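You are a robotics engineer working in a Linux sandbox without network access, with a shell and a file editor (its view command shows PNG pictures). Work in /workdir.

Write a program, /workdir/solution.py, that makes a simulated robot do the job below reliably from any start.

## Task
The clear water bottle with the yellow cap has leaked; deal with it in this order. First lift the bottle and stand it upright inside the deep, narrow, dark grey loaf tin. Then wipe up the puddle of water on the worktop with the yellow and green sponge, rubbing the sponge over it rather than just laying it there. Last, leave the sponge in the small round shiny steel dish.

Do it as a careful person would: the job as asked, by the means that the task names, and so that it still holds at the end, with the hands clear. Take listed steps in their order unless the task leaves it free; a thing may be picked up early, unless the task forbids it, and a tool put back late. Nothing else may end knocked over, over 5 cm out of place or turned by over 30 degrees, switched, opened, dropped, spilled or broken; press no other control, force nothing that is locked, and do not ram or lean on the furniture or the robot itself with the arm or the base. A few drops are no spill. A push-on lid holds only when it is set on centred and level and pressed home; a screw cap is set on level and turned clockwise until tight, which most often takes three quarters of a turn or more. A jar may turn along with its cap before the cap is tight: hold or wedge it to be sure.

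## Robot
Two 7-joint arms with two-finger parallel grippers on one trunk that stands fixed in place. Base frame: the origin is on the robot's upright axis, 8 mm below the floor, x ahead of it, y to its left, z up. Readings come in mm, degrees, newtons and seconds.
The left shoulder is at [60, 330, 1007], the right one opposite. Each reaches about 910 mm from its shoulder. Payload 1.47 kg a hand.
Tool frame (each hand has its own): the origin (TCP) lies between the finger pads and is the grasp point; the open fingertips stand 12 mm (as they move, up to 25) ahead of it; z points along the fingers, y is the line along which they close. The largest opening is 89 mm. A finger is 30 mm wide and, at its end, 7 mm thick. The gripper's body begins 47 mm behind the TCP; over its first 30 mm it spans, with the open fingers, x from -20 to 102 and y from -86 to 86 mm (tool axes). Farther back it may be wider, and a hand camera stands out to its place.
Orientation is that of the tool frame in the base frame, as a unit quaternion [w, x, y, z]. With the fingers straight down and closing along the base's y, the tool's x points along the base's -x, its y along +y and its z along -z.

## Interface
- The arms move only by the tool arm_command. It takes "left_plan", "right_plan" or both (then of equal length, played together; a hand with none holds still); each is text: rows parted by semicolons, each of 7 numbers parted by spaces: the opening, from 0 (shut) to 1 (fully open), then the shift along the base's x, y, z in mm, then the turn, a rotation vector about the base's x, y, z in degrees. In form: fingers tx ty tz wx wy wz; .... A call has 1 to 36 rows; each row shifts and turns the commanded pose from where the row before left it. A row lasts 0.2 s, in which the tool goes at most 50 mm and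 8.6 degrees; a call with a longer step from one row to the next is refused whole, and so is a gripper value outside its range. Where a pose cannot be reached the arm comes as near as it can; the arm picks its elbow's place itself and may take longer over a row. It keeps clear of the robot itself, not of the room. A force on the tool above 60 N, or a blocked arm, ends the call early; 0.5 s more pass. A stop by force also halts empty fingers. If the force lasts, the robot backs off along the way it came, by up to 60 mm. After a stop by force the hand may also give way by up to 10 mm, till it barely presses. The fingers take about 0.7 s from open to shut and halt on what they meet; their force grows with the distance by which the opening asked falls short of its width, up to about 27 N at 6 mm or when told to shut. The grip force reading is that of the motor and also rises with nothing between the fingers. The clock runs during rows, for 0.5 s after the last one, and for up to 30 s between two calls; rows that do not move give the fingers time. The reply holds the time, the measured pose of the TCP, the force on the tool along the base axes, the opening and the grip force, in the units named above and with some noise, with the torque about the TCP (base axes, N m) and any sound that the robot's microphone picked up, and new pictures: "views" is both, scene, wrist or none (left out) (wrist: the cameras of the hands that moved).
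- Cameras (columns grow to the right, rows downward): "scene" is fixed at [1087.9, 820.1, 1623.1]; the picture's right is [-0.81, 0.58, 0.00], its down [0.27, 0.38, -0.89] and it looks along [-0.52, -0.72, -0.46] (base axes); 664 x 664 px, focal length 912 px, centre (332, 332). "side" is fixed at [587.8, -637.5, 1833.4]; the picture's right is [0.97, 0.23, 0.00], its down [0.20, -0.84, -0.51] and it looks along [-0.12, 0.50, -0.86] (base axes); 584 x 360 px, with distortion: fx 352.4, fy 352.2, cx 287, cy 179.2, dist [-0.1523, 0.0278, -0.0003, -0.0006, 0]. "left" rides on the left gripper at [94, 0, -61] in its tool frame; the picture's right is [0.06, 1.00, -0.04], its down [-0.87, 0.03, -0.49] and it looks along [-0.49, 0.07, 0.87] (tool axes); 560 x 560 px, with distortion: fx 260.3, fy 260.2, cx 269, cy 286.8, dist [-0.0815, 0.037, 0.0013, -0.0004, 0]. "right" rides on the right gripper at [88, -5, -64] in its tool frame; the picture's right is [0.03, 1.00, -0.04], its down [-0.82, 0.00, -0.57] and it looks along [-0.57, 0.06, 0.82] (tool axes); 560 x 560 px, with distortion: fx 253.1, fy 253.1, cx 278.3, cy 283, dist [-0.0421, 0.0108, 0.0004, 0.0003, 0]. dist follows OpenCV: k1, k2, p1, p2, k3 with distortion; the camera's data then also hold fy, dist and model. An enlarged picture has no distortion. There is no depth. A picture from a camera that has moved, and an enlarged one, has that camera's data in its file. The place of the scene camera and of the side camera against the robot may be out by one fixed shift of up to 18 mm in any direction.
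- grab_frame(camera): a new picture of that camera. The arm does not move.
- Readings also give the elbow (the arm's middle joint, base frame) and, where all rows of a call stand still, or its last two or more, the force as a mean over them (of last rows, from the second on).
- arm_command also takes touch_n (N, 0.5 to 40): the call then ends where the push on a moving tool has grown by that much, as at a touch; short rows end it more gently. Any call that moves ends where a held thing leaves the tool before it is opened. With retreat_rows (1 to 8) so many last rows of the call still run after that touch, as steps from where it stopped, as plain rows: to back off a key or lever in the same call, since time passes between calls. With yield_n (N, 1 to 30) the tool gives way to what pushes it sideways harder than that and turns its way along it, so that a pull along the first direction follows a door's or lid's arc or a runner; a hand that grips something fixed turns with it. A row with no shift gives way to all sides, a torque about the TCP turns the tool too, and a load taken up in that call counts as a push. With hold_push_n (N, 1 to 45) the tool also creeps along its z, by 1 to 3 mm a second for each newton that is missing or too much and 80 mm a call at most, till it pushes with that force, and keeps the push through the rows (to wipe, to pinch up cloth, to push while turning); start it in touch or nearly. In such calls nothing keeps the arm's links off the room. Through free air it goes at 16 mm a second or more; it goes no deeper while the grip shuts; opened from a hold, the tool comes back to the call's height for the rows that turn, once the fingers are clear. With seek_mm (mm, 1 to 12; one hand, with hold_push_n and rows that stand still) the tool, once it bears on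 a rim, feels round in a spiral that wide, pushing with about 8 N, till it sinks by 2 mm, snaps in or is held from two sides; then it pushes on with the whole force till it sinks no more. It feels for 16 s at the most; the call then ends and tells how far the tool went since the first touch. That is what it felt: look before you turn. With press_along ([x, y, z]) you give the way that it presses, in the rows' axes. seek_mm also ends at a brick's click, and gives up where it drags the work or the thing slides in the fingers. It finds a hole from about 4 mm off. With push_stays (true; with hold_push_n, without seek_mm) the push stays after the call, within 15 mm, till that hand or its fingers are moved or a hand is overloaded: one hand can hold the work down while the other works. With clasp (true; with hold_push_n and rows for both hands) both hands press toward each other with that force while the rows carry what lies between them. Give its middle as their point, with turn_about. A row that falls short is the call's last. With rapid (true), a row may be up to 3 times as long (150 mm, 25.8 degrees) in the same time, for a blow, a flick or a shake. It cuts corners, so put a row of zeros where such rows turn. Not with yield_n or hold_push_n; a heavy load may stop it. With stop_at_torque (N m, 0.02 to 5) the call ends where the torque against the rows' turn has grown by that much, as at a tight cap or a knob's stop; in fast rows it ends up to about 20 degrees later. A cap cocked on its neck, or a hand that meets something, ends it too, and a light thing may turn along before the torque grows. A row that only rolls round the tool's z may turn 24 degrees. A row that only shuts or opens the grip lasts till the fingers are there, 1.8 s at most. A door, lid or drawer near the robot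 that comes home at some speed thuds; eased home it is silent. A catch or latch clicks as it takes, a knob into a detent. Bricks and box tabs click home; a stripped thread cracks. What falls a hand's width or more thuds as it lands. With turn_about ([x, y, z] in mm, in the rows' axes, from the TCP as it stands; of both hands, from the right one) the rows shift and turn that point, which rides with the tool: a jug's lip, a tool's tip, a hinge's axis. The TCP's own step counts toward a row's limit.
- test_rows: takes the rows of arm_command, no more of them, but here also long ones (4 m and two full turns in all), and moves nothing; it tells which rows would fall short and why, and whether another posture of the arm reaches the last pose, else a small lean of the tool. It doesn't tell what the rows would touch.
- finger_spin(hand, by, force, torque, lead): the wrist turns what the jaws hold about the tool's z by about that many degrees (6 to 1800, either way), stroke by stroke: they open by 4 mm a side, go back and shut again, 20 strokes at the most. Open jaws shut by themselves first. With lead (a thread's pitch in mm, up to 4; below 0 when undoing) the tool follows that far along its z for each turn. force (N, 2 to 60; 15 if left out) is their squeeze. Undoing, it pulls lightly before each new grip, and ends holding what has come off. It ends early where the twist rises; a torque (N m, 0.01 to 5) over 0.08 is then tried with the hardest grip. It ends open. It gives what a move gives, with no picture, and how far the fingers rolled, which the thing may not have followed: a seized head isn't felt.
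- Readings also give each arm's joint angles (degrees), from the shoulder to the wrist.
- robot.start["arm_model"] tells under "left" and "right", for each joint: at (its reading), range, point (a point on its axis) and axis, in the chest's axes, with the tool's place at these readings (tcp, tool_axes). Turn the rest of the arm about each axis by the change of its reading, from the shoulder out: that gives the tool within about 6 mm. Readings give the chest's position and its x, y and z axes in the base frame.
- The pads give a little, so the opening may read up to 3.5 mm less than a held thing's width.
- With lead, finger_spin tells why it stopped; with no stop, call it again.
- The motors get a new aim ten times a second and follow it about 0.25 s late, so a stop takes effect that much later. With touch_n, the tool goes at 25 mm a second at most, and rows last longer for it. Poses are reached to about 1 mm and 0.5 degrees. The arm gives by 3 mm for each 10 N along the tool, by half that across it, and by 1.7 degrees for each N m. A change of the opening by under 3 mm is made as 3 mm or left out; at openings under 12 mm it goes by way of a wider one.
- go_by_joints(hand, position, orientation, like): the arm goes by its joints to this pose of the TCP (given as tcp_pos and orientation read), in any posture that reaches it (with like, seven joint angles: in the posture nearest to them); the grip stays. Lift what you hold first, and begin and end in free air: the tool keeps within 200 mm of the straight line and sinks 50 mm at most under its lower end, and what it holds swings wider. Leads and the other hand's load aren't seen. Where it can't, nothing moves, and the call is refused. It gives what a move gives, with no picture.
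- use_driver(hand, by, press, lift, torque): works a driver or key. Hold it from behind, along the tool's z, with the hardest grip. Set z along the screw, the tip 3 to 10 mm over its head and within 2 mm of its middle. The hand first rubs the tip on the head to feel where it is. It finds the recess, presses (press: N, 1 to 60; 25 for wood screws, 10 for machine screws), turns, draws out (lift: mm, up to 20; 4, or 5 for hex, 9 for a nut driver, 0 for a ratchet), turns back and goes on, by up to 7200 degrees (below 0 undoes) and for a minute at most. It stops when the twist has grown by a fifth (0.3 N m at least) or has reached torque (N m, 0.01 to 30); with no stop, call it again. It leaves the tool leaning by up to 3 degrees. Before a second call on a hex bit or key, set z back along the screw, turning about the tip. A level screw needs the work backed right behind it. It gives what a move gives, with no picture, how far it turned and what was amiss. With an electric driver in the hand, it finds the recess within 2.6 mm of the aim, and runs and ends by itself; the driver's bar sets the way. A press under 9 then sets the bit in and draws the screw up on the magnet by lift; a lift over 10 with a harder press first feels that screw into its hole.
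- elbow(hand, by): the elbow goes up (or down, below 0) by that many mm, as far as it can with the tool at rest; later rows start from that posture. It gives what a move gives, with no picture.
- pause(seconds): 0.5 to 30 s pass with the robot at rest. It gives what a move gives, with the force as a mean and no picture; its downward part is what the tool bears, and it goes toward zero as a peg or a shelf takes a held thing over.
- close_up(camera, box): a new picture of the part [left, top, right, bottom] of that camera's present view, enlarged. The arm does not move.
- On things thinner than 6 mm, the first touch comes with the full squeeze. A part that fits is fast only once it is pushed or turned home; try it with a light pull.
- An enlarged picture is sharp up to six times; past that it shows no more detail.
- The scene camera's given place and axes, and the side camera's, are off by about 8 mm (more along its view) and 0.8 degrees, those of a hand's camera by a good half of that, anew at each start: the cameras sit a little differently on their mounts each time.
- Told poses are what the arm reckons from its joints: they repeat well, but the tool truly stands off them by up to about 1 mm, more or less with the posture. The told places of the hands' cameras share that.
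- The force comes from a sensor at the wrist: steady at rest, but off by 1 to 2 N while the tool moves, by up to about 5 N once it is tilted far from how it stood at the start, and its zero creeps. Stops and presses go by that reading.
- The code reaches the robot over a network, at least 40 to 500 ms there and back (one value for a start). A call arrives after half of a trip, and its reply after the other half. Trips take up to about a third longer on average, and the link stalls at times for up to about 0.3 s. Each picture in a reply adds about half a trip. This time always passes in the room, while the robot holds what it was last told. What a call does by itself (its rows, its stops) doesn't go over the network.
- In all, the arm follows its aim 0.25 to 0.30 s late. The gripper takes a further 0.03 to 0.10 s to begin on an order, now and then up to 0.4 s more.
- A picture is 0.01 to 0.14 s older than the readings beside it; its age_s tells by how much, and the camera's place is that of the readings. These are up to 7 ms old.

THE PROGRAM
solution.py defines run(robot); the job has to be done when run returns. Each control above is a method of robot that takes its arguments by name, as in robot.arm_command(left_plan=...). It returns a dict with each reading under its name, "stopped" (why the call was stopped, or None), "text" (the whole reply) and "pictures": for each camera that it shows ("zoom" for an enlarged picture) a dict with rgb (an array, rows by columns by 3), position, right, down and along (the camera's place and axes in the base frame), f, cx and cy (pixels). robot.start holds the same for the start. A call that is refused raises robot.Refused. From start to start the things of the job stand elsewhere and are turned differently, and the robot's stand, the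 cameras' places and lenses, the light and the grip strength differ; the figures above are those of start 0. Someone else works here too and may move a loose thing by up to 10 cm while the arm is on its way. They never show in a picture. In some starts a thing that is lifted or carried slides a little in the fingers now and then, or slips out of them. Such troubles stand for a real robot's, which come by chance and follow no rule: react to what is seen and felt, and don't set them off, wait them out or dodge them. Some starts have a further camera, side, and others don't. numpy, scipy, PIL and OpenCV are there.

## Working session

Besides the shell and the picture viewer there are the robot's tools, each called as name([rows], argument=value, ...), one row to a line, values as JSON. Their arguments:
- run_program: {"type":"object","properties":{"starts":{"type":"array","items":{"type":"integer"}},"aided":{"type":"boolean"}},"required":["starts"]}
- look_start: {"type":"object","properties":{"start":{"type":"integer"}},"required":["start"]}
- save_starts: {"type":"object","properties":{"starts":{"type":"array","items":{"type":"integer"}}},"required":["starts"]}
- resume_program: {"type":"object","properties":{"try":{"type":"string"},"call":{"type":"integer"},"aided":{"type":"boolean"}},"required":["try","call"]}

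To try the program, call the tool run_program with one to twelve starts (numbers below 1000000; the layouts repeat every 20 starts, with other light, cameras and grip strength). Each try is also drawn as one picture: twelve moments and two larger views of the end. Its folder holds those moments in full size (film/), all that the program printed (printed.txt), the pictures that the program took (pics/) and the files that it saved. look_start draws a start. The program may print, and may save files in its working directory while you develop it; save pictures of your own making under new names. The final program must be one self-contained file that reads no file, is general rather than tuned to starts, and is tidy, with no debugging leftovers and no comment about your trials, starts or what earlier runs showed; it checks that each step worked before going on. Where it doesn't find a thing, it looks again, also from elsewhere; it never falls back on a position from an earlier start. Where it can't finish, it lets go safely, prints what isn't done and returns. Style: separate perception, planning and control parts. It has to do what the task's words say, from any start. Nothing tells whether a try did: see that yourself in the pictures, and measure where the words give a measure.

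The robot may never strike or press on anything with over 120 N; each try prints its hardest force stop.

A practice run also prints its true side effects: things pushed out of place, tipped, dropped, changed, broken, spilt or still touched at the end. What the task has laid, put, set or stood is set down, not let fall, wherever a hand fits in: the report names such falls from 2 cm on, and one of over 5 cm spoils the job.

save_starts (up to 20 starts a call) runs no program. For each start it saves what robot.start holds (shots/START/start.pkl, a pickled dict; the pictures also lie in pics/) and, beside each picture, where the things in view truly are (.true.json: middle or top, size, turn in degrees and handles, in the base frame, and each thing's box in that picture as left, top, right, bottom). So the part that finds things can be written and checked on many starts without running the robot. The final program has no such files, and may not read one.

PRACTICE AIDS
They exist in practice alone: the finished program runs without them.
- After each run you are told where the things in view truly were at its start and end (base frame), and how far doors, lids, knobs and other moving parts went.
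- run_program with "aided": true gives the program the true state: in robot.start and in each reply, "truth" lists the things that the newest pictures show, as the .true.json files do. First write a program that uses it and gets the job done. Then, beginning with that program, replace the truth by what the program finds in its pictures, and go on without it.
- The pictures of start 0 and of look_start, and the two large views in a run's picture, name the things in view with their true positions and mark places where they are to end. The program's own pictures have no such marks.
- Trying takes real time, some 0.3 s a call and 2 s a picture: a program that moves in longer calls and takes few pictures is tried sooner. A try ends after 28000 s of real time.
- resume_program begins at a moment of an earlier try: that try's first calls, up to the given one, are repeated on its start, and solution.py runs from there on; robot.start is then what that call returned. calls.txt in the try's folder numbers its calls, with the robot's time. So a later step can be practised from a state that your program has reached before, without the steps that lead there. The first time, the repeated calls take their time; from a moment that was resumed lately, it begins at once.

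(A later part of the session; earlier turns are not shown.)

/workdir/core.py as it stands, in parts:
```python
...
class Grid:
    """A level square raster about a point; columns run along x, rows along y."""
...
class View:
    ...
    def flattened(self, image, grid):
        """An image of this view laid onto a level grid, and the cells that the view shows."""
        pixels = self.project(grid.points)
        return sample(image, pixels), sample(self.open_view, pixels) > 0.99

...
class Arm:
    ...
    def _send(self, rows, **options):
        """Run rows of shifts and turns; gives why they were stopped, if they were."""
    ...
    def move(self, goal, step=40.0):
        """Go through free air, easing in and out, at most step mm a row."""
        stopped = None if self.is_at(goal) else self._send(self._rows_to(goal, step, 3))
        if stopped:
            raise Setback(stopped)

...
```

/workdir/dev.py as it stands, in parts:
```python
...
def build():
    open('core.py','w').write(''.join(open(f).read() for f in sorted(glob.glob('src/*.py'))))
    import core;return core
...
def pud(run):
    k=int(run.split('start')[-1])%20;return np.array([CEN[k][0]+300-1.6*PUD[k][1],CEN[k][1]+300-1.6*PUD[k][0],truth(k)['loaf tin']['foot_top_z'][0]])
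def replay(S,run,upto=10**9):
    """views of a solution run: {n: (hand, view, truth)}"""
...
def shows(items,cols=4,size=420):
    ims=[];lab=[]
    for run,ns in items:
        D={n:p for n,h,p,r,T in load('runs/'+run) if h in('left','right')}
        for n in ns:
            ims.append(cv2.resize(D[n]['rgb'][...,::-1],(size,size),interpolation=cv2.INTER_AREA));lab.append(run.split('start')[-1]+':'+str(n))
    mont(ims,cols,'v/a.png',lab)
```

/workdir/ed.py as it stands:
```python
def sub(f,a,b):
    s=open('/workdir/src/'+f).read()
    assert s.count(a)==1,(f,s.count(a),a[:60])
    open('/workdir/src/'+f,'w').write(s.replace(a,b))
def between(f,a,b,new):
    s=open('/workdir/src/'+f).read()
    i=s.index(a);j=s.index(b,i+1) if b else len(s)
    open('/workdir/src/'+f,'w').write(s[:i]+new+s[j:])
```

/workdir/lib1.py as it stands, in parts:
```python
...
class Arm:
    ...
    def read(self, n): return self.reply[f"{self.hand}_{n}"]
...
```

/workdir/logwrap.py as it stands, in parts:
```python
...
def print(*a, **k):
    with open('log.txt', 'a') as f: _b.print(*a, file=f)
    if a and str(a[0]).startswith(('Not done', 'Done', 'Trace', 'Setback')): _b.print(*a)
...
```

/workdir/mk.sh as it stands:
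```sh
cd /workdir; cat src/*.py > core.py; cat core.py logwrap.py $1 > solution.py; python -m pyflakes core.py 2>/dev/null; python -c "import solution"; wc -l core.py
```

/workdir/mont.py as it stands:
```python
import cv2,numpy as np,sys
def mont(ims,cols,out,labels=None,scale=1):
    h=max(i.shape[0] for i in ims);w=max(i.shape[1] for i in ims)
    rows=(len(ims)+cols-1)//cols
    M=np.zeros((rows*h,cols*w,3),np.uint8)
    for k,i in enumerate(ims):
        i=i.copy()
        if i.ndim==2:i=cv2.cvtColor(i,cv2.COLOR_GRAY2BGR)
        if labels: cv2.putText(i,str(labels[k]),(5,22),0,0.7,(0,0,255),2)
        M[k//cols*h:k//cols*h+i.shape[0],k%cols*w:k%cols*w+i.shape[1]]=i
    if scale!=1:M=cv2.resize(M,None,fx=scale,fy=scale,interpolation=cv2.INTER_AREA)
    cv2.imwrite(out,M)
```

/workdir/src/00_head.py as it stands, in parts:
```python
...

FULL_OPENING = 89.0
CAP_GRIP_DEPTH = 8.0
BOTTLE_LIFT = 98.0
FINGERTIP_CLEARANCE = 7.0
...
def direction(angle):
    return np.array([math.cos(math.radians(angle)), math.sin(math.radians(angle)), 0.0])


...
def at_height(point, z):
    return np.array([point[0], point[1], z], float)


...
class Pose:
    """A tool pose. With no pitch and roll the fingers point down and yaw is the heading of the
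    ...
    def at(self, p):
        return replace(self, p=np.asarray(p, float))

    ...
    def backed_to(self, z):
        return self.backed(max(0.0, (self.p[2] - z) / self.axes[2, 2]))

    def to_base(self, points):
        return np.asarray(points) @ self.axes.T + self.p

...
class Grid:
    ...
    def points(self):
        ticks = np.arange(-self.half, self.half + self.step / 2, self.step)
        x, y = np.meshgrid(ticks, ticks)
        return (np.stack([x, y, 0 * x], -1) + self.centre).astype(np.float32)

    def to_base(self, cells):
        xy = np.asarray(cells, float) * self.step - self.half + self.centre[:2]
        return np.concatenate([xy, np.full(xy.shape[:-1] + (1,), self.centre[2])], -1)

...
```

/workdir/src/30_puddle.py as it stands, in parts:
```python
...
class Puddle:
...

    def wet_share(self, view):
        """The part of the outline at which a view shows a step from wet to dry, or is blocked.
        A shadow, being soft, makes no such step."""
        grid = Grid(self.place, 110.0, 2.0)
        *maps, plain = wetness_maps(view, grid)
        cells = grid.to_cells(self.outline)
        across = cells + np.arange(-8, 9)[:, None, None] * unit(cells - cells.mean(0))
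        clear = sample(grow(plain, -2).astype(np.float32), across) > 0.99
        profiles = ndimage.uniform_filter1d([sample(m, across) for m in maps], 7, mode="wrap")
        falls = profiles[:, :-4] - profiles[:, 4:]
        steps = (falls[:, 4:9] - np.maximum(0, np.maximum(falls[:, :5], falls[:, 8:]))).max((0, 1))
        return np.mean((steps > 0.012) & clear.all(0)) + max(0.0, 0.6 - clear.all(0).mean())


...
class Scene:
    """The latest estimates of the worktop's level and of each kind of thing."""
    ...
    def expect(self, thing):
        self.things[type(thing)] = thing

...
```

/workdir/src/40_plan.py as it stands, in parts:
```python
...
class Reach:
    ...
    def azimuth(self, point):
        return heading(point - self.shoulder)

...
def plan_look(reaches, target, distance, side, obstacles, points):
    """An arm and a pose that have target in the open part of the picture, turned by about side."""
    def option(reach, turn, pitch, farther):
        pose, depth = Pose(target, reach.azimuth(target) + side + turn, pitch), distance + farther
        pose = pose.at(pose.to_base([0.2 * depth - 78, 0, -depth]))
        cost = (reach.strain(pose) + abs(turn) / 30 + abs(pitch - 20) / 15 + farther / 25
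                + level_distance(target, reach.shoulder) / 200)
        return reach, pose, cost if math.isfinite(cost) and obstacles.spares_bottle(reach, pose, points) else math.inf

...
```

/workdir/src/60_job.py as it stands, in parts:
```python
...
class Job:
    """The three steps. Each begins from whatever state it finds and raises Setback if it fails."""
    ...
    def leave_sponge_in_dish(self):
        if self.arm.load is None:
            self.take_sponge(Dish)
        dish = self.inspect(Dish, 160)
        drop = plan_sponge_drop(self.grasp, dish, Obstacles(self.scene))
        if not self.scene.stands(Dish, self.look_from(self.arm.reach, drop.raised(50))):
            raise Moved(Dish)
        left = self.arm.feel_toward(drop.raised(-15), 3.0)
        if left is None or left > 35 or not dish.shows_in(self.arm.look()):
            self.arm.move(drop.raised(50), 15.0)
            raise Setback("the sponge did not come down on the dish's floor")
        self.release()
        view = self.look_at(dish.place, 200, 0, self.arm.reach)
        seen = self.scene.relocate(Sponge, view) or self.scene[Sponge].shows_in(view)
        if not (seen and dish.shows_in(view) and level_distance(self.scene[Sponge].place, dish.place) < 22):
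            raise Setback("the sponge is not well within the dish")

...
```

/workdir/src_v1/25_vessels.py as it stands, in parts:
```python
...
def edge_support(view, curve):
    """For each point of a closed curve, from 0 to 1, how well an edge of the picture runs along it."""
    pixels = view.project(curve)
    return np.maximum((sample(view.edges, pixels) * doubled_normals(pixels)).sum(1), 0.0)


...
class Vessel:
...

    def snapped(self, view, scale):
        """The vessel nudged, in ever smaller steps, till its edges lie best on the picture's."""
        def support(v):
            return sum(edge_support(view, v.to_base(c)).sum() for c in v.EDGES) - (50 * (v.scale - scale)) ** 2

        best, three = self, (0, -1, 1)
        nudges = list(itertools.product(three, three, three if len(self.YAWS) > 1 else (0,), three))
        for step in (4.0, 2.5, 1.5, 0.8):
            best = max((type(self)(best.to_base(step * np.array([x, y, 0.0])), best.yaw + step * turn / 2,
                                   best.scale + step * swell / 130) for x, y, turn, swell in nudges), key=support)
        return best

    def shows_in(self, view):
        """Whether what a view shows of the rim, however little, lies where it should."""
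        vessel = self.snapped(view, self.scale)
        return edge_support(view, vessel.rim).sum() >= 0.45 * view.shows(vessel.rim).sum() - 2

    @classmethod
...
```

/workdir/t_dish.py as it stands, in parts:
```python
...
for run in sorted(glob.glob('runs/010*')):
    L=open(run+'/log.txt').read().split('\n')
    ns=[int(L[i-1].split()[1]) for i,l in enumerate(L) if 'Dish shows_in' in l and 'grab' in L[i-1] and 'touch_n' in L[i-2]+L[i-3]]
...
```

View /workdir/v/a.png

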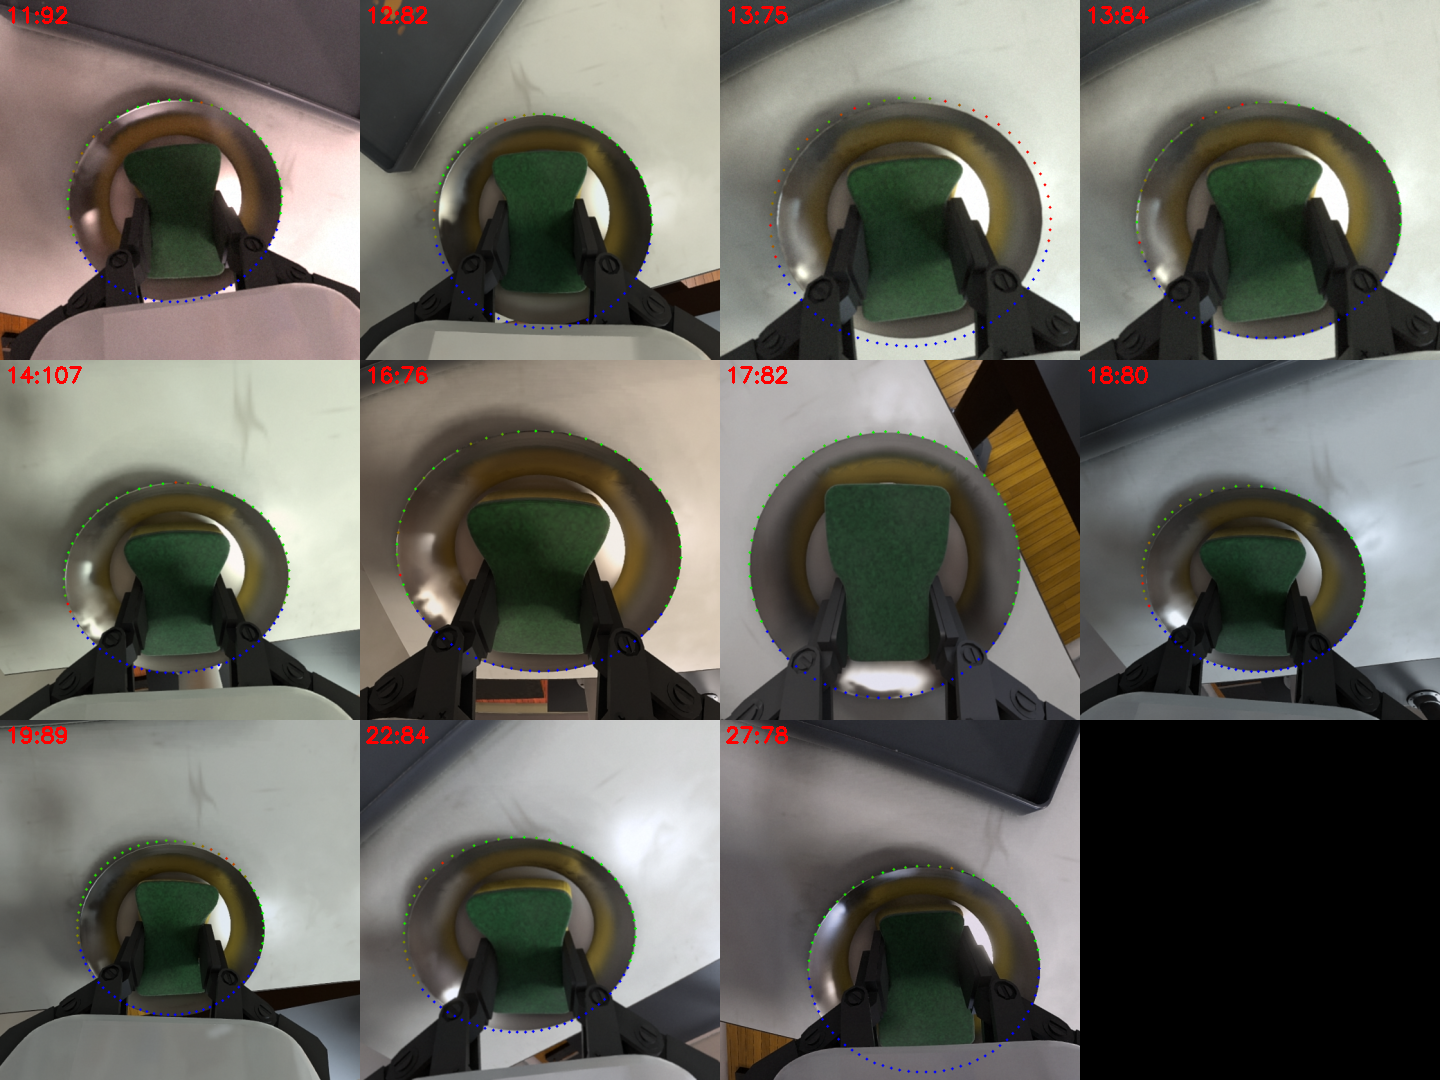

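```bash
cd /workdir && export OMP_NUM_THREADS=1 OPENBLAS_NUM_THREADS=1; rm -f v/a.png; python - <<'E'
from ed import *
sub('25_vessels.py','def snapped(self, view, scale):','def snapped(self, view, scale, first_step=4.0):')
sub('25_vessels.py','for step in (4.0, 2.5, 1.5, 0.8):','for step in np.geomspace(first_step, 0.8, 4):')
sub('25_vessels.py','''        vessel = self.snapped(view, self.scale)
        return edge_support(view, vessel.rim).sum() >= 0.45 * view.shows(vessel.rim).sum() - 2
''','''        rims = (self.snapped(view, self.scale, first_step).rim for first_step in (1.5, 2.5, 4.0))
        return any(edge_support(view, rim).sum() >= 0.5 * view.shows(rim).sum() - 2 for rim in rims)
''')
E
sh mk.sh; cat > t_film.py <<'E'
from dev import *
S=build();ims=[];lab=[]
for run in sorted(sum([glob.glob('runs/'+a+'*') for a in sys.argv[1:]],[])):
    L=open(run+'/log.txt').read().split('\n')
    a=[int(L[i-1].split()[1]) for i,l in enumerate(L) if 'wet_share' in l]
    if not a: continue
    v=replay(S,run,a[-1])[a[-1]][1];g=S.Grid(pud(run),90.,1.0)
    flat,shown=v.flattened(v.log_colour,g)
    b=cv2.GaussianBlur(flat[...,1:].mean(2)-flat[...,0],(0,0),2);d=cv2.GaussianBlur(flat.mean(2),(0,0),1)
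    d=d-cv2.medianBlur(np.clip(d*200+200,0,255).astype(np.uint8),41)/200.+1
    im=np.hstack([np.clip(128+b*2500,0,255),np.clip(128+d*2000,0,255)]).astype(np.uint8)
    ims.append(cv2.cvtColor(im,cv2.COLOR_GRAY2BGR));lab.append(run.split('start')[-1])
mont(ims,4,'v/a.png',lab)
E
python t_film.py 010
```

```text
1520 core.py
```

View /workdir/v/a.png

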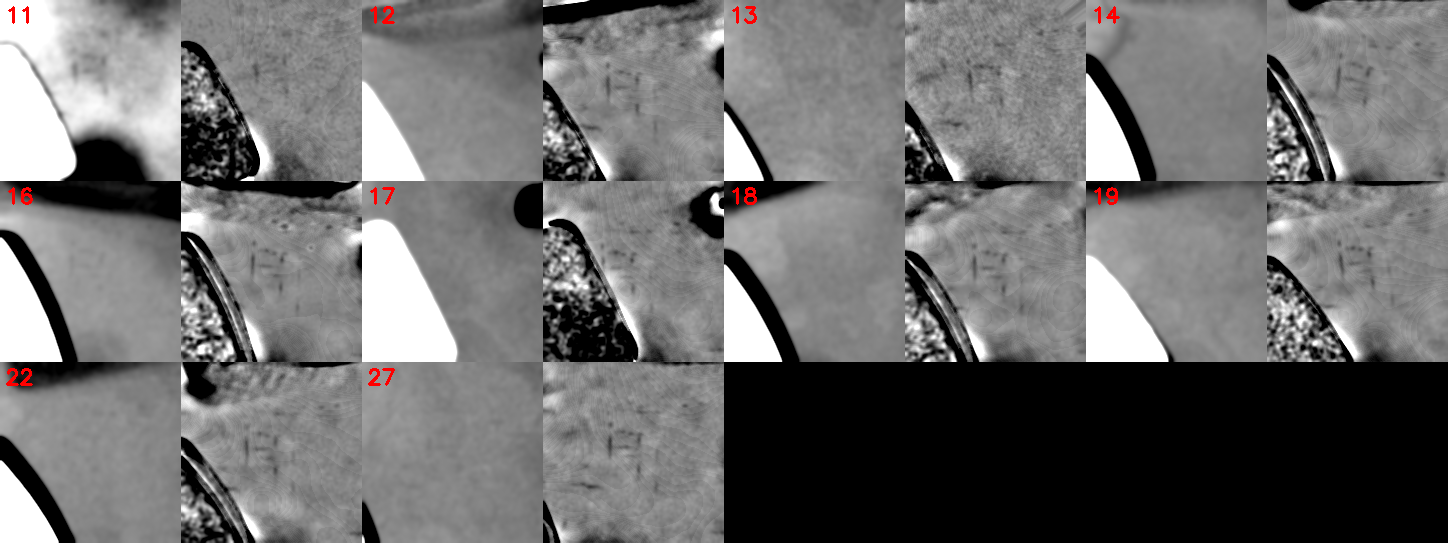

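```bash
cd /workdir && export OMP_NUM_THREADS=1 OPENBLAS_NUM_THREADS=1; python - <<'E'
from ed import *
sub('40_plan.py','''    def option(reach, turn, pitch, farther):
        pose, depth = Pose(target, reach.azimuth(target) + side + turn, pitch), distance + farther
        pose = pose.at(pose.to_base([0.2 * depth - 78, 0, -depth]))
''','''    blocking = points[points[:, 2] > -30] - CAMERA_PLACE
    slope = math.tan((np.arctan2(blocking[:, 0], blocking[:, 2]).max() + math.radians(20)) / 2)

    def option(reach, turn, pitch, farther):
        pose = Pose(target, reach.azimuth(target) + side + turn, pitch)
        pose = pose.at(pose.to_base(-CAMERA_PLACE - (distance + farther - CAMERA_PLACE[2]) * np.array([slope, 0, 1])))
''')
sub('00_head.py','FULL_OPENING = 89.0\n','FULL_OPENING = 89.0\nCAMERA_PLACE = np.array([91.0, 0.0, -62.0])\n')
sub('30_puddle.py','max(0.0, 0.6 - clear','max(0.0, 0.75 - clear')
sub('60_job.py','self.inspect(Dish, 160)','self.inspect(Dish, 190)')
E
cat > x_lies.py <<'E'

def _prelude(robot):
    import os, random
    n = int(os.getcwd().split('start')[-1]); rnd = random.Random(n); used = set()
    def off():
        d = rnd.uniform(40, 100) * direction(rnd.uniform(0, 360)); print('Trace lie', np.round(d)); return d
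    def once(tag):
        if tag in used: return False
        used.add(tag); print('Trace', tag); return True
    def shift(scene, kind, d):
        scene.expect(replace(scene[kind], place=scene[kind].place + d))
    carry, confirm, stands, hover = Job.carry_over_tin, Job.confirm, Scene.stands, Job.hover_over_puddle
    def carry2(self, yaw):
        if n % 2 == 0 and once('tin carry'): shift(self.scene, Tin, off())
        carry(self, yaw)
        if n % 2 == 1 and once('tin descent'):
            d = off(); shift(self.scene, Tin, d); self.arm.move(self.arm.pose.at(self.arm.pose.p + d), 20)
    def confirm2(self, kind, view):
        confirm(self, kind, view)
        if n % 3 == (0 if kind is Bottle else 1) and once('approach ' + kind.__name__): shift(self.scene, kind, off())
        return self.scene[kind]
    inspect = Job.inspect
    def inspect2(self, kind, *a):
        inspect(self, kind, *a)
        if kind is Dish and self.arm.load is not None and once('dish'):
            shift(self.scene, Dish, off())
            if n % 2: Scene.stands = lambda s, k, v: setattr(Scene, 'stands', stands) or True
        return self.scene[kind]
    def hover2(self):
        if n % 3 == 2 and once('sponge slip'):
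            f = rnd.uniform(0.1, 0.9); p = self.arm.pose
            self.arm.move(p.backed_to(self.scene.worktop + 135), 28)
            self.arm.move(self.arm.pose.at(at_height(p.p * (1 - f) + f * self.scene[Puddle].place, self.arm.pose.p[2])), 28)
            self.arm.asked_opening = 80; self.arm._send(np.zeros((3, 6)))
        return hover(self)
    Job.carry_over_tin, Job.confirm, Job.inspect, Job.hover_over_puddle = carry2, confirm2, inspect2, hover2
    globals()['WIPE_ROUNDS'] = 1
E
sh mk.sh x_lies.py
```

```text
1524 core.py
```

run_program(starts=[15,28,22,11,41,44,47,50,53], aided=true)

```text
start 15: the program ran to its end; ended at 338 s after 122 calls; force stops 0; side effects: none; picture: runs/011_start15/film.png
truly, at the start (base frame, mm): water bottle middle [606.0, -454.0, 1018.0], turned -167.0 degrees; loaf tin middle [548.0, -81.0, 952.0], turned -12.0 degrees; sponge middle [686.0, 188.0, 934.0]; steel parts dish middle [449.0, 316.0, 933.0], turned 73.0 degrees
truly, at the end (base frame, mm): water bottle middle [550.0, -80.0, 1018.0], turned -125.0 degrees; loaf tin middle [548.0, -81.0, 952.0], turned -12.0 degrees; sponge middle [449.0, 313.0, 938.0]; steel parts dish middle [449.0, 316.0, 933.0], turned 73.0 degrees; baking tray middle [587.0, -382.0, 926.0], turned -84.0 degrees
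truly, parts that move: multimeter dial turns from 0 (shut) to 120 (open) degrees: 0 at the start, 0 to 0 on the way, 0 at the end; spare pack release button turns from 0 (shut) to 14 (open) degrees: -0 at the start, -0 to -0 on the way, -0 at the end
Trace approach Bottle
Trace lie [98.  7.  0.]
Setback: the bottle is not where it was
Trace tin descent
Trace lie [46. 70.  0.]
Setback: the tin is not where it was
Trace dish
Trace lie [99. 10.  0.]
Setback: the sponge did not come down on the dish's floor
Done.

start 28: the program ran to its end; ended at 314 s after 139 calls; force stops 0; side effects: none; picture: runs/011_start28/film.png
truly, at the start (base frame, mm): water bottle middle [59.0, -648.0, 1007.0], turned 0.0 degrees; loaf tin middle [331.0, -436.0, 940.0], turned -20.0 degrees; sponge middle [706.0, -430.0, 921.0]; steel parts dish middle [514.0, -123.0, 921.0], turned 35.0 degrees; lid middle [59.0, -648.0, 1103.0], turned 0.0 degrees; baking tray middle [130.0, -687.0, 914.0], turned -128.0 degrees; browned thermal fuse middle [227.0, -833.0, 911.0], turned -129.0 degrees; new thermal fuse middle [307.0, -749.0, 911.0], turned -107.0 degrees
truly, at the end (base frame, mm): water bottle middle [329.0, -434.0, 1007.0], turned 73.0 degrees; loaf tin middle [331.0, -436.0, 940.0], turned -20.0 degrees; sponge middle [511.0, -123.0, 925.0]; steel parts dish middle [514.0, -123.0, 921.0], turned 35.0 degrees; lid middle [329.0, -434.0, 1103.0], turned 73.0 degrees; oven temperature sensor middle [420.0, -579.0, 911.0], turned -140.0 degrees; cross screwdriver middle [564.0, -427.0, 921.0], turned -74.0 degrees; black lead plug middle [540.0, -695.0, 951.0], turned -128.0 degrees; red lead plug middle [519.0, -722.0, 951.0], turned -128.0 degrees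; new thermal fuse middle [307.0, -749.0, 911.0], turned -107.0 degrees
truly, parts that move: multimeter dial turns from 0 (shut) to 120 (open) degrees: 0 at the start, 0 to 0 on the way, 0 at the end; spare pack release button turns from 0 (shut) to 14 (open) degrees: -0 at the start, -0 to -0 on the way, -0 at the end; spares drawer slides from 0 (shut) to 400 (open) mm: 0 at the start, 0 to 0 on the way, 0 at the end
Trace tin carry
Trace lie [32. 34.  0.]
Setback: the tin is not where it was
Trace approach Sponge
Trace lie [33. 68.  0.]
Setback: the hand met something on its way to the sponge
Trace dish
Trace lie [-47.  11.   0.]
Setback: the dish is not where it was
Done.

start 22: the program ran to its end; ended at 254 s after 108 calls; force stops 0; side effects: none; picture: runs/011_start22/film.png
truly, at the start (base frame, mm): water bottle middle [455.0, -511.0, 1018.0], turned -132.0 degrees; loaf tin middle [547.0, -137.0, 950.0], turned -13.0 degrees; sponge middle [716.0, 114.0, 931.0]; steel parts dish middle [544.0, 294.0, 931.0], turned 86.0 degrees; lid middle [455.0, -511.0, 1114.0], turned -132.0 degrees; baking tray middle [545.0, -458.0, 925.0], turned -90.0 degrees
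truly, at the end (base frame, mm): water bottle middle [549.0, -137.0, 1018.0], turned -87.0 degrees; loaf tin middle [547.0, -137.0, 950.0], turned -13.0 degrees; sponge middle [543.0, 291.0, 935.0]; steel parts dish middle [544.0, 294.0, 931.0], turned 86.0 degrees; baking tray middle [545.0, -458.0, 925.0], turned -90.0 degrees; lid middle [549.0, -137.0, 1114.0], turned -87.0 degrees
truly, parts that move: tool drawer slides from 0 (shut) to 400 (open) mm: 0 at the start, 0 to 0 on the way, 0 at the end; multimeter dial turns from 0 (shut) to 120 (open) degrees: 0 at the start, 0 to 0 on the way, 0 at the end; spares drawer slides from 0 (shut) to 400 (open) mm: 0 at the start, 0 to 0 on the way, 0 at the end
Trace tin carry
Trace lie [62. 75.  0.]
Trace approach Sponge
Trace lie [41. -0.  0.]
Setback: the hand met something on its way to the sponge
Trace dish
Trace lie [37. 35.  0.]
Setback: the dish is not where it was
Done.

start 11: the program ran to its end; ended at 330 s after 140 calls; force stops 0; side effects: none; picture: runs/011_start11/film.png
truly, at the start (base frame, mm): water bottle middle [439.0, -442.0, 1013.0], turned 149.0 degrees; loaf tin middle [398.0, -93.0, 945.0], turned -6.0 degrees; sponge middle [678.0, 128.0, 927.0]; steel parts dish middle [465.0, 382.0, 926.0], turned -81.0 degrees; lid middle [439.0, -442.0, 1109.0], turned 149.0 degrees; oven temperature sensor middle [573.0, -226.0, 917.0], turned -111.0 degrees; cross screwdriver middle [619.0, 33.0, 926.0], turned -24.0 degrees; black test probe middle [674.0, -142.0, 918.0], turned -39.0 degrees; baking tray middle [382.0, -424.0, 919.0], turned -95.0 degrees; black lead plug middle [729.0, -185.0, 956.0], turned -94.0 degrees; red lead plug middle [726.0, -219.0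, 956.0], turned -94.0 degrees; red test probe middle [659.0, -282.0, 918.0], turned -94.0 degrees; new thermal fuse middle [567.0, -398.0, 916.0], turned -33.0 degrees
truly, at the end (base frame, mm): water bottle middle [397.0, -93.0, 1013.0], turned -166.0 degrees; loaf tin middle [398.0, -93.0, 946.0], turned -6.0 degrees; sponge middle [465.0, 383.0, 931.0]; steel parts dish middle [467.0, 382.0, 926.0], turned -81.0 degrees; baking tray middle [382.0, -424.0, 919.0], turned -95.0 degrees; browned thermal fuse middle [545.0, -474.0, 916.0], turned -79.0 degrees; lid middle [397.0, -93.0, 1109.0], turned -166.0 degrees; new thermal fuse middle [567.0, -398.0, 916.0], turned -33.0 degrees
truly, parts that move: multimeter dial turns from 0 (shut) to 120 (open) degrees: 0 at the start, 0 to 0 on the way, 0 at the end; spare pack release button turns from 0 (shut) to 14 (open) degrees: -0 at the start, -0 to -0 on the way, -0 at the end
Trace tin descent
Trace lie [-62. -25.   0.]
Setback: the tin is not where it was
Trace sponge slip
Setback: it slipped out of the fingers
Trace dish
Trace lie [-68.  -3.   0.]
Setback: the sponge did not come down on the dish's floor
Setback: the sponge did not come down on the dish's floor
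Done.

start 41: the program ran to its end; ended at 338 s after 142 calls; force stops 0; side effects: none; picture: runs/011_start41/film.png
truly, at the start (base frame, mm): water bottle middle [607.0, -290.0, 1005.0], turned 172.0 degrees; loaf tin middle [544.0, -110.0, 942.0], turned 12.0 degrees; sponge middle [793.0, 120.0, 926.0]; steel parts dish middle [539.0, 288.0, 925.0], turned 126.0 degrees; lid middle [607.0, -290.0, 1094.0], turned 172.0 degrees
truly, at the end (base frame, mm): water bottle middle [538.0, -107.0, 1005.0], turned -159.0 degrees; loaf tin middle [544.0, -110.0, 942.0], turned 12.0 degrees; sponge middle [540.0, 288.0, 930.0]; steel parts dish middle [542.0, 289.0, 925.0], turned 128.0 degrees; baking tray middle [555.0, -423.0, 919.0], turned -91.0 degrees
truly, parts that move: multimeter dial turns from 0 (shut) to 120 (open) degrees: 0 at the start, 0 to 0 on the way, 0 at the end; spare pack release button turns from 0 (shut) to 14 (open) degrees: -0 at the start, -0 to -0 on the way, -0 at the end
Trace tin descent
Trace lie [ 8. 62.  0.]
Setback: the tin is not where it was
Trace sponge slip
Setback: it slipped out of the fingers
Trace dish
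Trace lie [-84. -45.   0.]
Setback: the sponge did not come down on the dish's floor
Done.

start 44: the program ran to its end; ended at 256 s after 139 calls; force stops 0; side effects: sponge was dropped, not set down; sponge was laid on the spill, not wiped over it; sponge was let fall 8 cm into its place; picture: runs/011_start44/film.png
truly, at the start (base frame, mm): water bottle middle [698.0, 146.0, 1019.0], turned 158.0 degrees; loaf tin middle [479.0, 294.0, 954.0], turned -121.0 degrees; sponge middle [523.0, 689.0, 937.0]; steel parts dish middle [124.0, 634.0, 937.0], turned -116.0 degrees
truly, at the end (base frame, mm): water bottle middle [480.0, 296.0, 1019.0], turned 173.0 degrees; loaf tin middle [479.0, 294.0, 954.0], turned -121.0 degrees; sponge middle [406.0, 490.0, 951.0]; steel parts dish middle [124.0, 634.0, 937.0], turned -116.0 degrees; lid middle [480.0, 296.0, 1110.0], turned 173.0 degrees; cross screwdriver middle [516.0, 564.0, 936.0], turned 14.0 degrees
truly, parts that move: multimeter dial turns from 0 (shut) to 120 (open) degrees: 0 at the start, 0 to 0 on the way, 0 at the end; tool drawer slides from 0 (shut) to 400 (open) mm: 0 at the start, 0 to 0 on the way, 0 at the end; spare pack release button turns from 0 (shut) to 14 (open) degrees: -0 at the start, -0 to -0 on the way, -0 at the end; spares drawer slides from 0 (shut) to 400 (open) mm: 0 at the start, 0 to 0 on the way, 0 at the end
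Trace tin carry
Trace lie [-62. -17.   0.]
Trace sponge slip
Setback: it slipped out of the fingers
Setback: the sponge is not where it was
Setback: the sponge is not where it was
Setback: the sponge is not where it was
Setback: the sponge is not where it was
Setback: the sponge is not where it was
Not done: wipe up the puddle; leave the sponge in the dish; see that the bottle still stands in the tin

start 47: the program ran to its end; ended at 320 s after 150 calls; force stops 0; side effects: sponge was dropped, not set down; sponge was laid on the spill, not wiped over it; sponge was let fall 8 cm into its place; picture: runs/011_start47/film.png
truly, at the start (base frame, mm): water bottle middle [435.0, -446.0, 1015.0], turned 117.0 degrees; loaf tin middle [514.0, -90.0, 951.0], turned 8.0 degrees; sponge middle [750.0, 140.0, 935.0]; steel parts dish middle [478.0, 337.0, 934.0], turned -29.0 degrees; lid middle [435.0, -446.0, 1105.0], turned 117.0 degrees; baking tray middle [517.0, -391.0, 927.0], turned -89.0 degrees; oven temperature sensor middle [678.0, -156.0, 924.0], turned -88.0 degrees
truly, at the end (base frame, mm): water bottle middle [514.0, -88.0, 1015.0], turned 162.0 degrees; loaf tin middle [514.0, -90.0, 951.0], turned 8.0 degrees; sponge middle [641.0, 142.0, 946.0]; steel parts dish middle [478.0, 337.0, 934.0], turned -29.0 degrees; baking tray middle [517.0, -391.0, 927.0], turned -89.0 degrees
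truly, parts that move: multimeter dial turns from 0 (shut) to 120 (open) degrees: 0 at the start, 0 to 0 on the way, 0 at the end
Trace tin descent
Trace lie [-55.  26.   0.]
Setback: the tin is not where it was
Trace sponge slip
Setback: it slipped out of the fingers
Setback: the sponge is not where it was
Setback: the sponge is not where it was
Setback: the sponge is not where it was
Setback: the sponge is not where it was
Setback: the sponge is not where it was
Not done: wipe up the puddle; leave the sponge in the dish; see that the bottle still stands in the tin

start 50: the program ran to its end; ended at 254 s after 112 calls; force stops 0; side effects: none; picture: runs/011_start50/film.png
truly, at the start (base frame, mm): water bottle middle [455.0, -399.0, 1013.0], turned -142.0 degrees; loaf tin middle [526.0, -179.0, 947.0], turned -8.0 degrees; sponge middle [820.0, 45.0, 930.0]; steel parts dish middle [446.0, 151.0, 930.0], turned -163.0 degrees; lid middle [455.0, -399.0, 1104.0], turned -142.0 degrees; cross screwdriver middle [729.0, -26.0, 930.0], turned -39.0 degrees
truly, at the end (base frame, mm): water bottle middle [526.0, -181.0, 1012.0], turned -112.0 degrees; loaf tin middle [526.0, -179.0, 947.0], turned -8.0 degrees; sponge middle [442.0, 151.0, 934.0]; steel parts dish middle [446.0, 151.0, 930.0], turned -163.0 degrees; baking tray middle [499.0, -482.0, 923.0], turned -92.0 degrees; lid middle [526.0, -181.0, 1104.0], turned -112.0 degrees
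truly, parts that move: multimeter dial turns from 0 (shut) to 120 (open) degrees: 0 at the start, 0 to 0 on the way, 0 at the end; spare pack release button turns from 0 (shut) to 14 (open) degrees: -0 at the start, -0 to -0 on the way, -0 at the end
Trace tin carry
Trace lie [-7. 69.  0.]
Trace sponge slip
Setback: it slipped out of the fingers
Trace dish
Trace lie [-54.   9.   0.]
Setback: the dish is not where it was
Done.

start 53: the program ran to its end; ended at 317 s after 133 calls; force stops 0; side effects: none; picture: runs/011_start53/film.png
truly, at the start (base frame, mm): water bottle middle [572.0, -371.0, 1016.0], turned -160.0 degrees; loaf tin middle [526.0, -173.0, 953.0], turned -12.0 degrees; sponge middle [730.0, 80.0, 937.0]; steel parts dish middle [585.0, 226.0, 936.0], turned 82.0 degrees; lid middle [572.0, -371.0, 1105.0], turned -160.0 degrees
truly, at the end (base frame, mm): water bottle middle [525.0, -172.0, 1016.0], turned -146.0 degrees; loaf tin middle [526.0, -173.0, 953.0], turned -12.0 degrees; sponge middle [582.0, 227.0, 941.0]; steel parts dish middle [584.0, 227.0, 936.0], turned 80.0 degrees; baking tray middle [495.0, -459.0, 929.0], turned -96.0 degrees; lid middle [525.0, -172.0, 1105.0], turned -145.0 degrees
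truly, parts that move: multimeter dial turns from 0 (shut) to 120 (open) degrees: 0 at the start, 0 to 0 on the way, 0 at the end; spare pack release button turns from 0 (shut) to 14 (open) degrees: -0 at the start, -0 to -0 on the way, -0 at the end
Trace tin descent
Trace lie [ 59. -49.   0.]
Setback: the tin is not where it was
Trace sponge slip
Setback: it slipped out of the fingers
Trace dish
Trace lie [ 76. -32.   0.]
Setback: the sponge did not come down on the dish's floor
Done.
```

```bash
cd /workdir && export OMP_NUM_THREADS=1 OPENBLAS_NUM_THREADS=1; rm -f v/a.png; for s in 44 47; do grep -A22 "it slipped" runs/011_start$s/log.txt | grep -A1 grab | cut -c1-110; done; echo; grep -B26 -m1 "^Setback" runs/011_start28/log.txt | grep -v -- '->'| cut -c1-100; grep -B12  "^Setback: the sponge did" runs/011_start11/log.txt | tail -12| cut -c1-110
```

```text
# 72 grab_frame left
    relocate Sponge True [406.9 491.2 920.3] 41.61 [96.03 65.91 32.05] merit 0.02
--
# 74 grab_frame left
    triangulate Sponge True [405.8 491.2 926.6] 43.96 [93.95 64.21 32.05] merit 0.019
--
# 77 grab_frame left
    triangulate Sponge True [406.2 491.5 921. ] 43.76 [94.65 64.98 32.  ] merit 0.018
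--
# 81 grab_frame left
    Sponge shows_in False
# 81 grab_frame left
    relocate Sponge True [642.6 141.7 917.4] 169.0 [94.49 67.74 32.05] merit 0.016
--
# 83 grab_frame left
    triangulate Sponge True [642.4 141.5 915.6] 168.73 [95.01 67.92 32.05] merit 0.018
--
# 86 grab_frame left
    triangulate Sponge True [642.  141.4 919.3] 168.88 [94.19 66.91 32.05] merit 0.014
--
# 90 grab_frame left
    Sponge shows_in False

    triangulate Bottle True [  58.6 -647.8 1107.7] 0.0 1.08 merit 0.049
# 28 77.8 r [58.7, -631.4, 1162.3] ypr -90 15 0 F [0.0, 0.1, 0.2] o 88.8 0.0 J -55 -47 -18 124 -18 8
# 29 grab_frame right
    triangulate Bottle True [  58.4 -648.1 1106.8] 0.0 1.08 merit 0.049
# 30 79.6 r [58.5, -636.2, 1142.3] ypr -90 15 -0 F [0.8, -0.1, -0.1] o 88.8 0.2 J -55 -48 -18 128 -1
# 31 82.2 r [58.1, -648.5, 1099.8] ypr -90 15 0 F [0.1, 0.1, 0.3] o 88.8 0.2 J -55 -48 -21 135 -20 7
# 32 grab_frame right
# 33 84.2 r [58.3, -648.4, 1099.4] ypr -90 15 0 F [0.7, 0.1, 0.1] o 30.8 27.6 J -56 -48 -21 135 -20 
# 34 86.6 r [58.2, -648.0, 1197.3] ypr -90 15 0 F [0.2, -0.1, -4.9] o 30.8 28.3 J -54 -41 -18 115 -1
# 35 grab_frame right
    Job bottle_rise 98.48183786512413
Trace tin carry
Trace lie [32. 34.  0.]
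# 36 91.7 r [362.6, -400.1, 1196.9] ypr -15 15 -0 F [0.0, -0.1, -4.6] o 30.8 27.3 J -21 -39 4 117 3 
# 37 grab_frame right
    relocate Tin True [ 356.7 -442.6  914. ] 160.68 1.01 merit 0.079
# 38 94.5 r [356.7, -443.3, 1197.3] ypr -15 15 -0 F [0.1, 0.1, -4.8] o 30.8 27.6 J -22 -38 0 116 1 8
# 39 grab_frame right
    relocate Tin True [ 358.9 -443.3  914. ] 158.68 1.01 merit 0.013
# 40 102.4 r [356.9, -442.9, 1099.3] ypr -15 15 0 F [0.2, -0.2, -2.6] o 30.8 27.7 J -21 -43 0 136 1 
# 41 grab_frame right
    Scene stands Tin False
Setback: the tin is not where it was
# 119 288.5 l [459.7, 385.0, 994.8] ypr 0 10 -0 F [-0.1, 0.2, -0.2] o 43.5 6.9 J -15 -21 6 136 4 55 -11 
#    -> sponge [463.0, 385.0, 973.0] None None
# 120 grab_frame left
    Dish shows_in True
    Scene stands Dish True
# 121 293.6 l [460.7, 385.0, 950.2] ypr -0 10 0 F [-0.2, 0.0, 1.7] o 44.0 8.1 J -15 -18 6 141 4 47 -12 touch_n
#    -> sponge [464.0, 384.0, 931.0] None None
# 122 grab_frame left
    Dish shows_in False
# 123 296.4 l [459.6, 384.8, 995.0] ypr -0 10 0 F [0.0, 0.4, -0.6] o 43.5 6.9 J -14 -21 5 136 4 55 -11 
#    -> sponge [463.0, 384.0, 974.0] None None
Setback: the sponge did not come down on the dish's floor
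```

```bash
cd /workdir && export OMP_NUM_THREADS=1 OPENBLAS_NUM_THREADS=1; rm -f v/a.png; python -c "
from dev import *
shows([('011_start44',[72,74,77,81]),('011_start47',[81,83,86,90]),('011_start28',[37,39,41]),('011_start11',[122])],4,370)"; grep "relocate Dish" runs/011_start11/log.txt
```

```text
    relocate Dish True [464.7 383.3 914. ] 0.0 1.0 merit 0.159
    relocate Dish True [466.1 383.2 910.6] 0.0 1.01 merit 0.16
    relocate Dish True [465.3 384.  910.6] 0.0 1.01 merit 0.142
    relocate Dish True [461.9 384.6 910.6] 0.0 1.01 merit 0.042
    relocate Dish True [465.9 384.1 910.6] 0.0 1.01 merit 0.148
```

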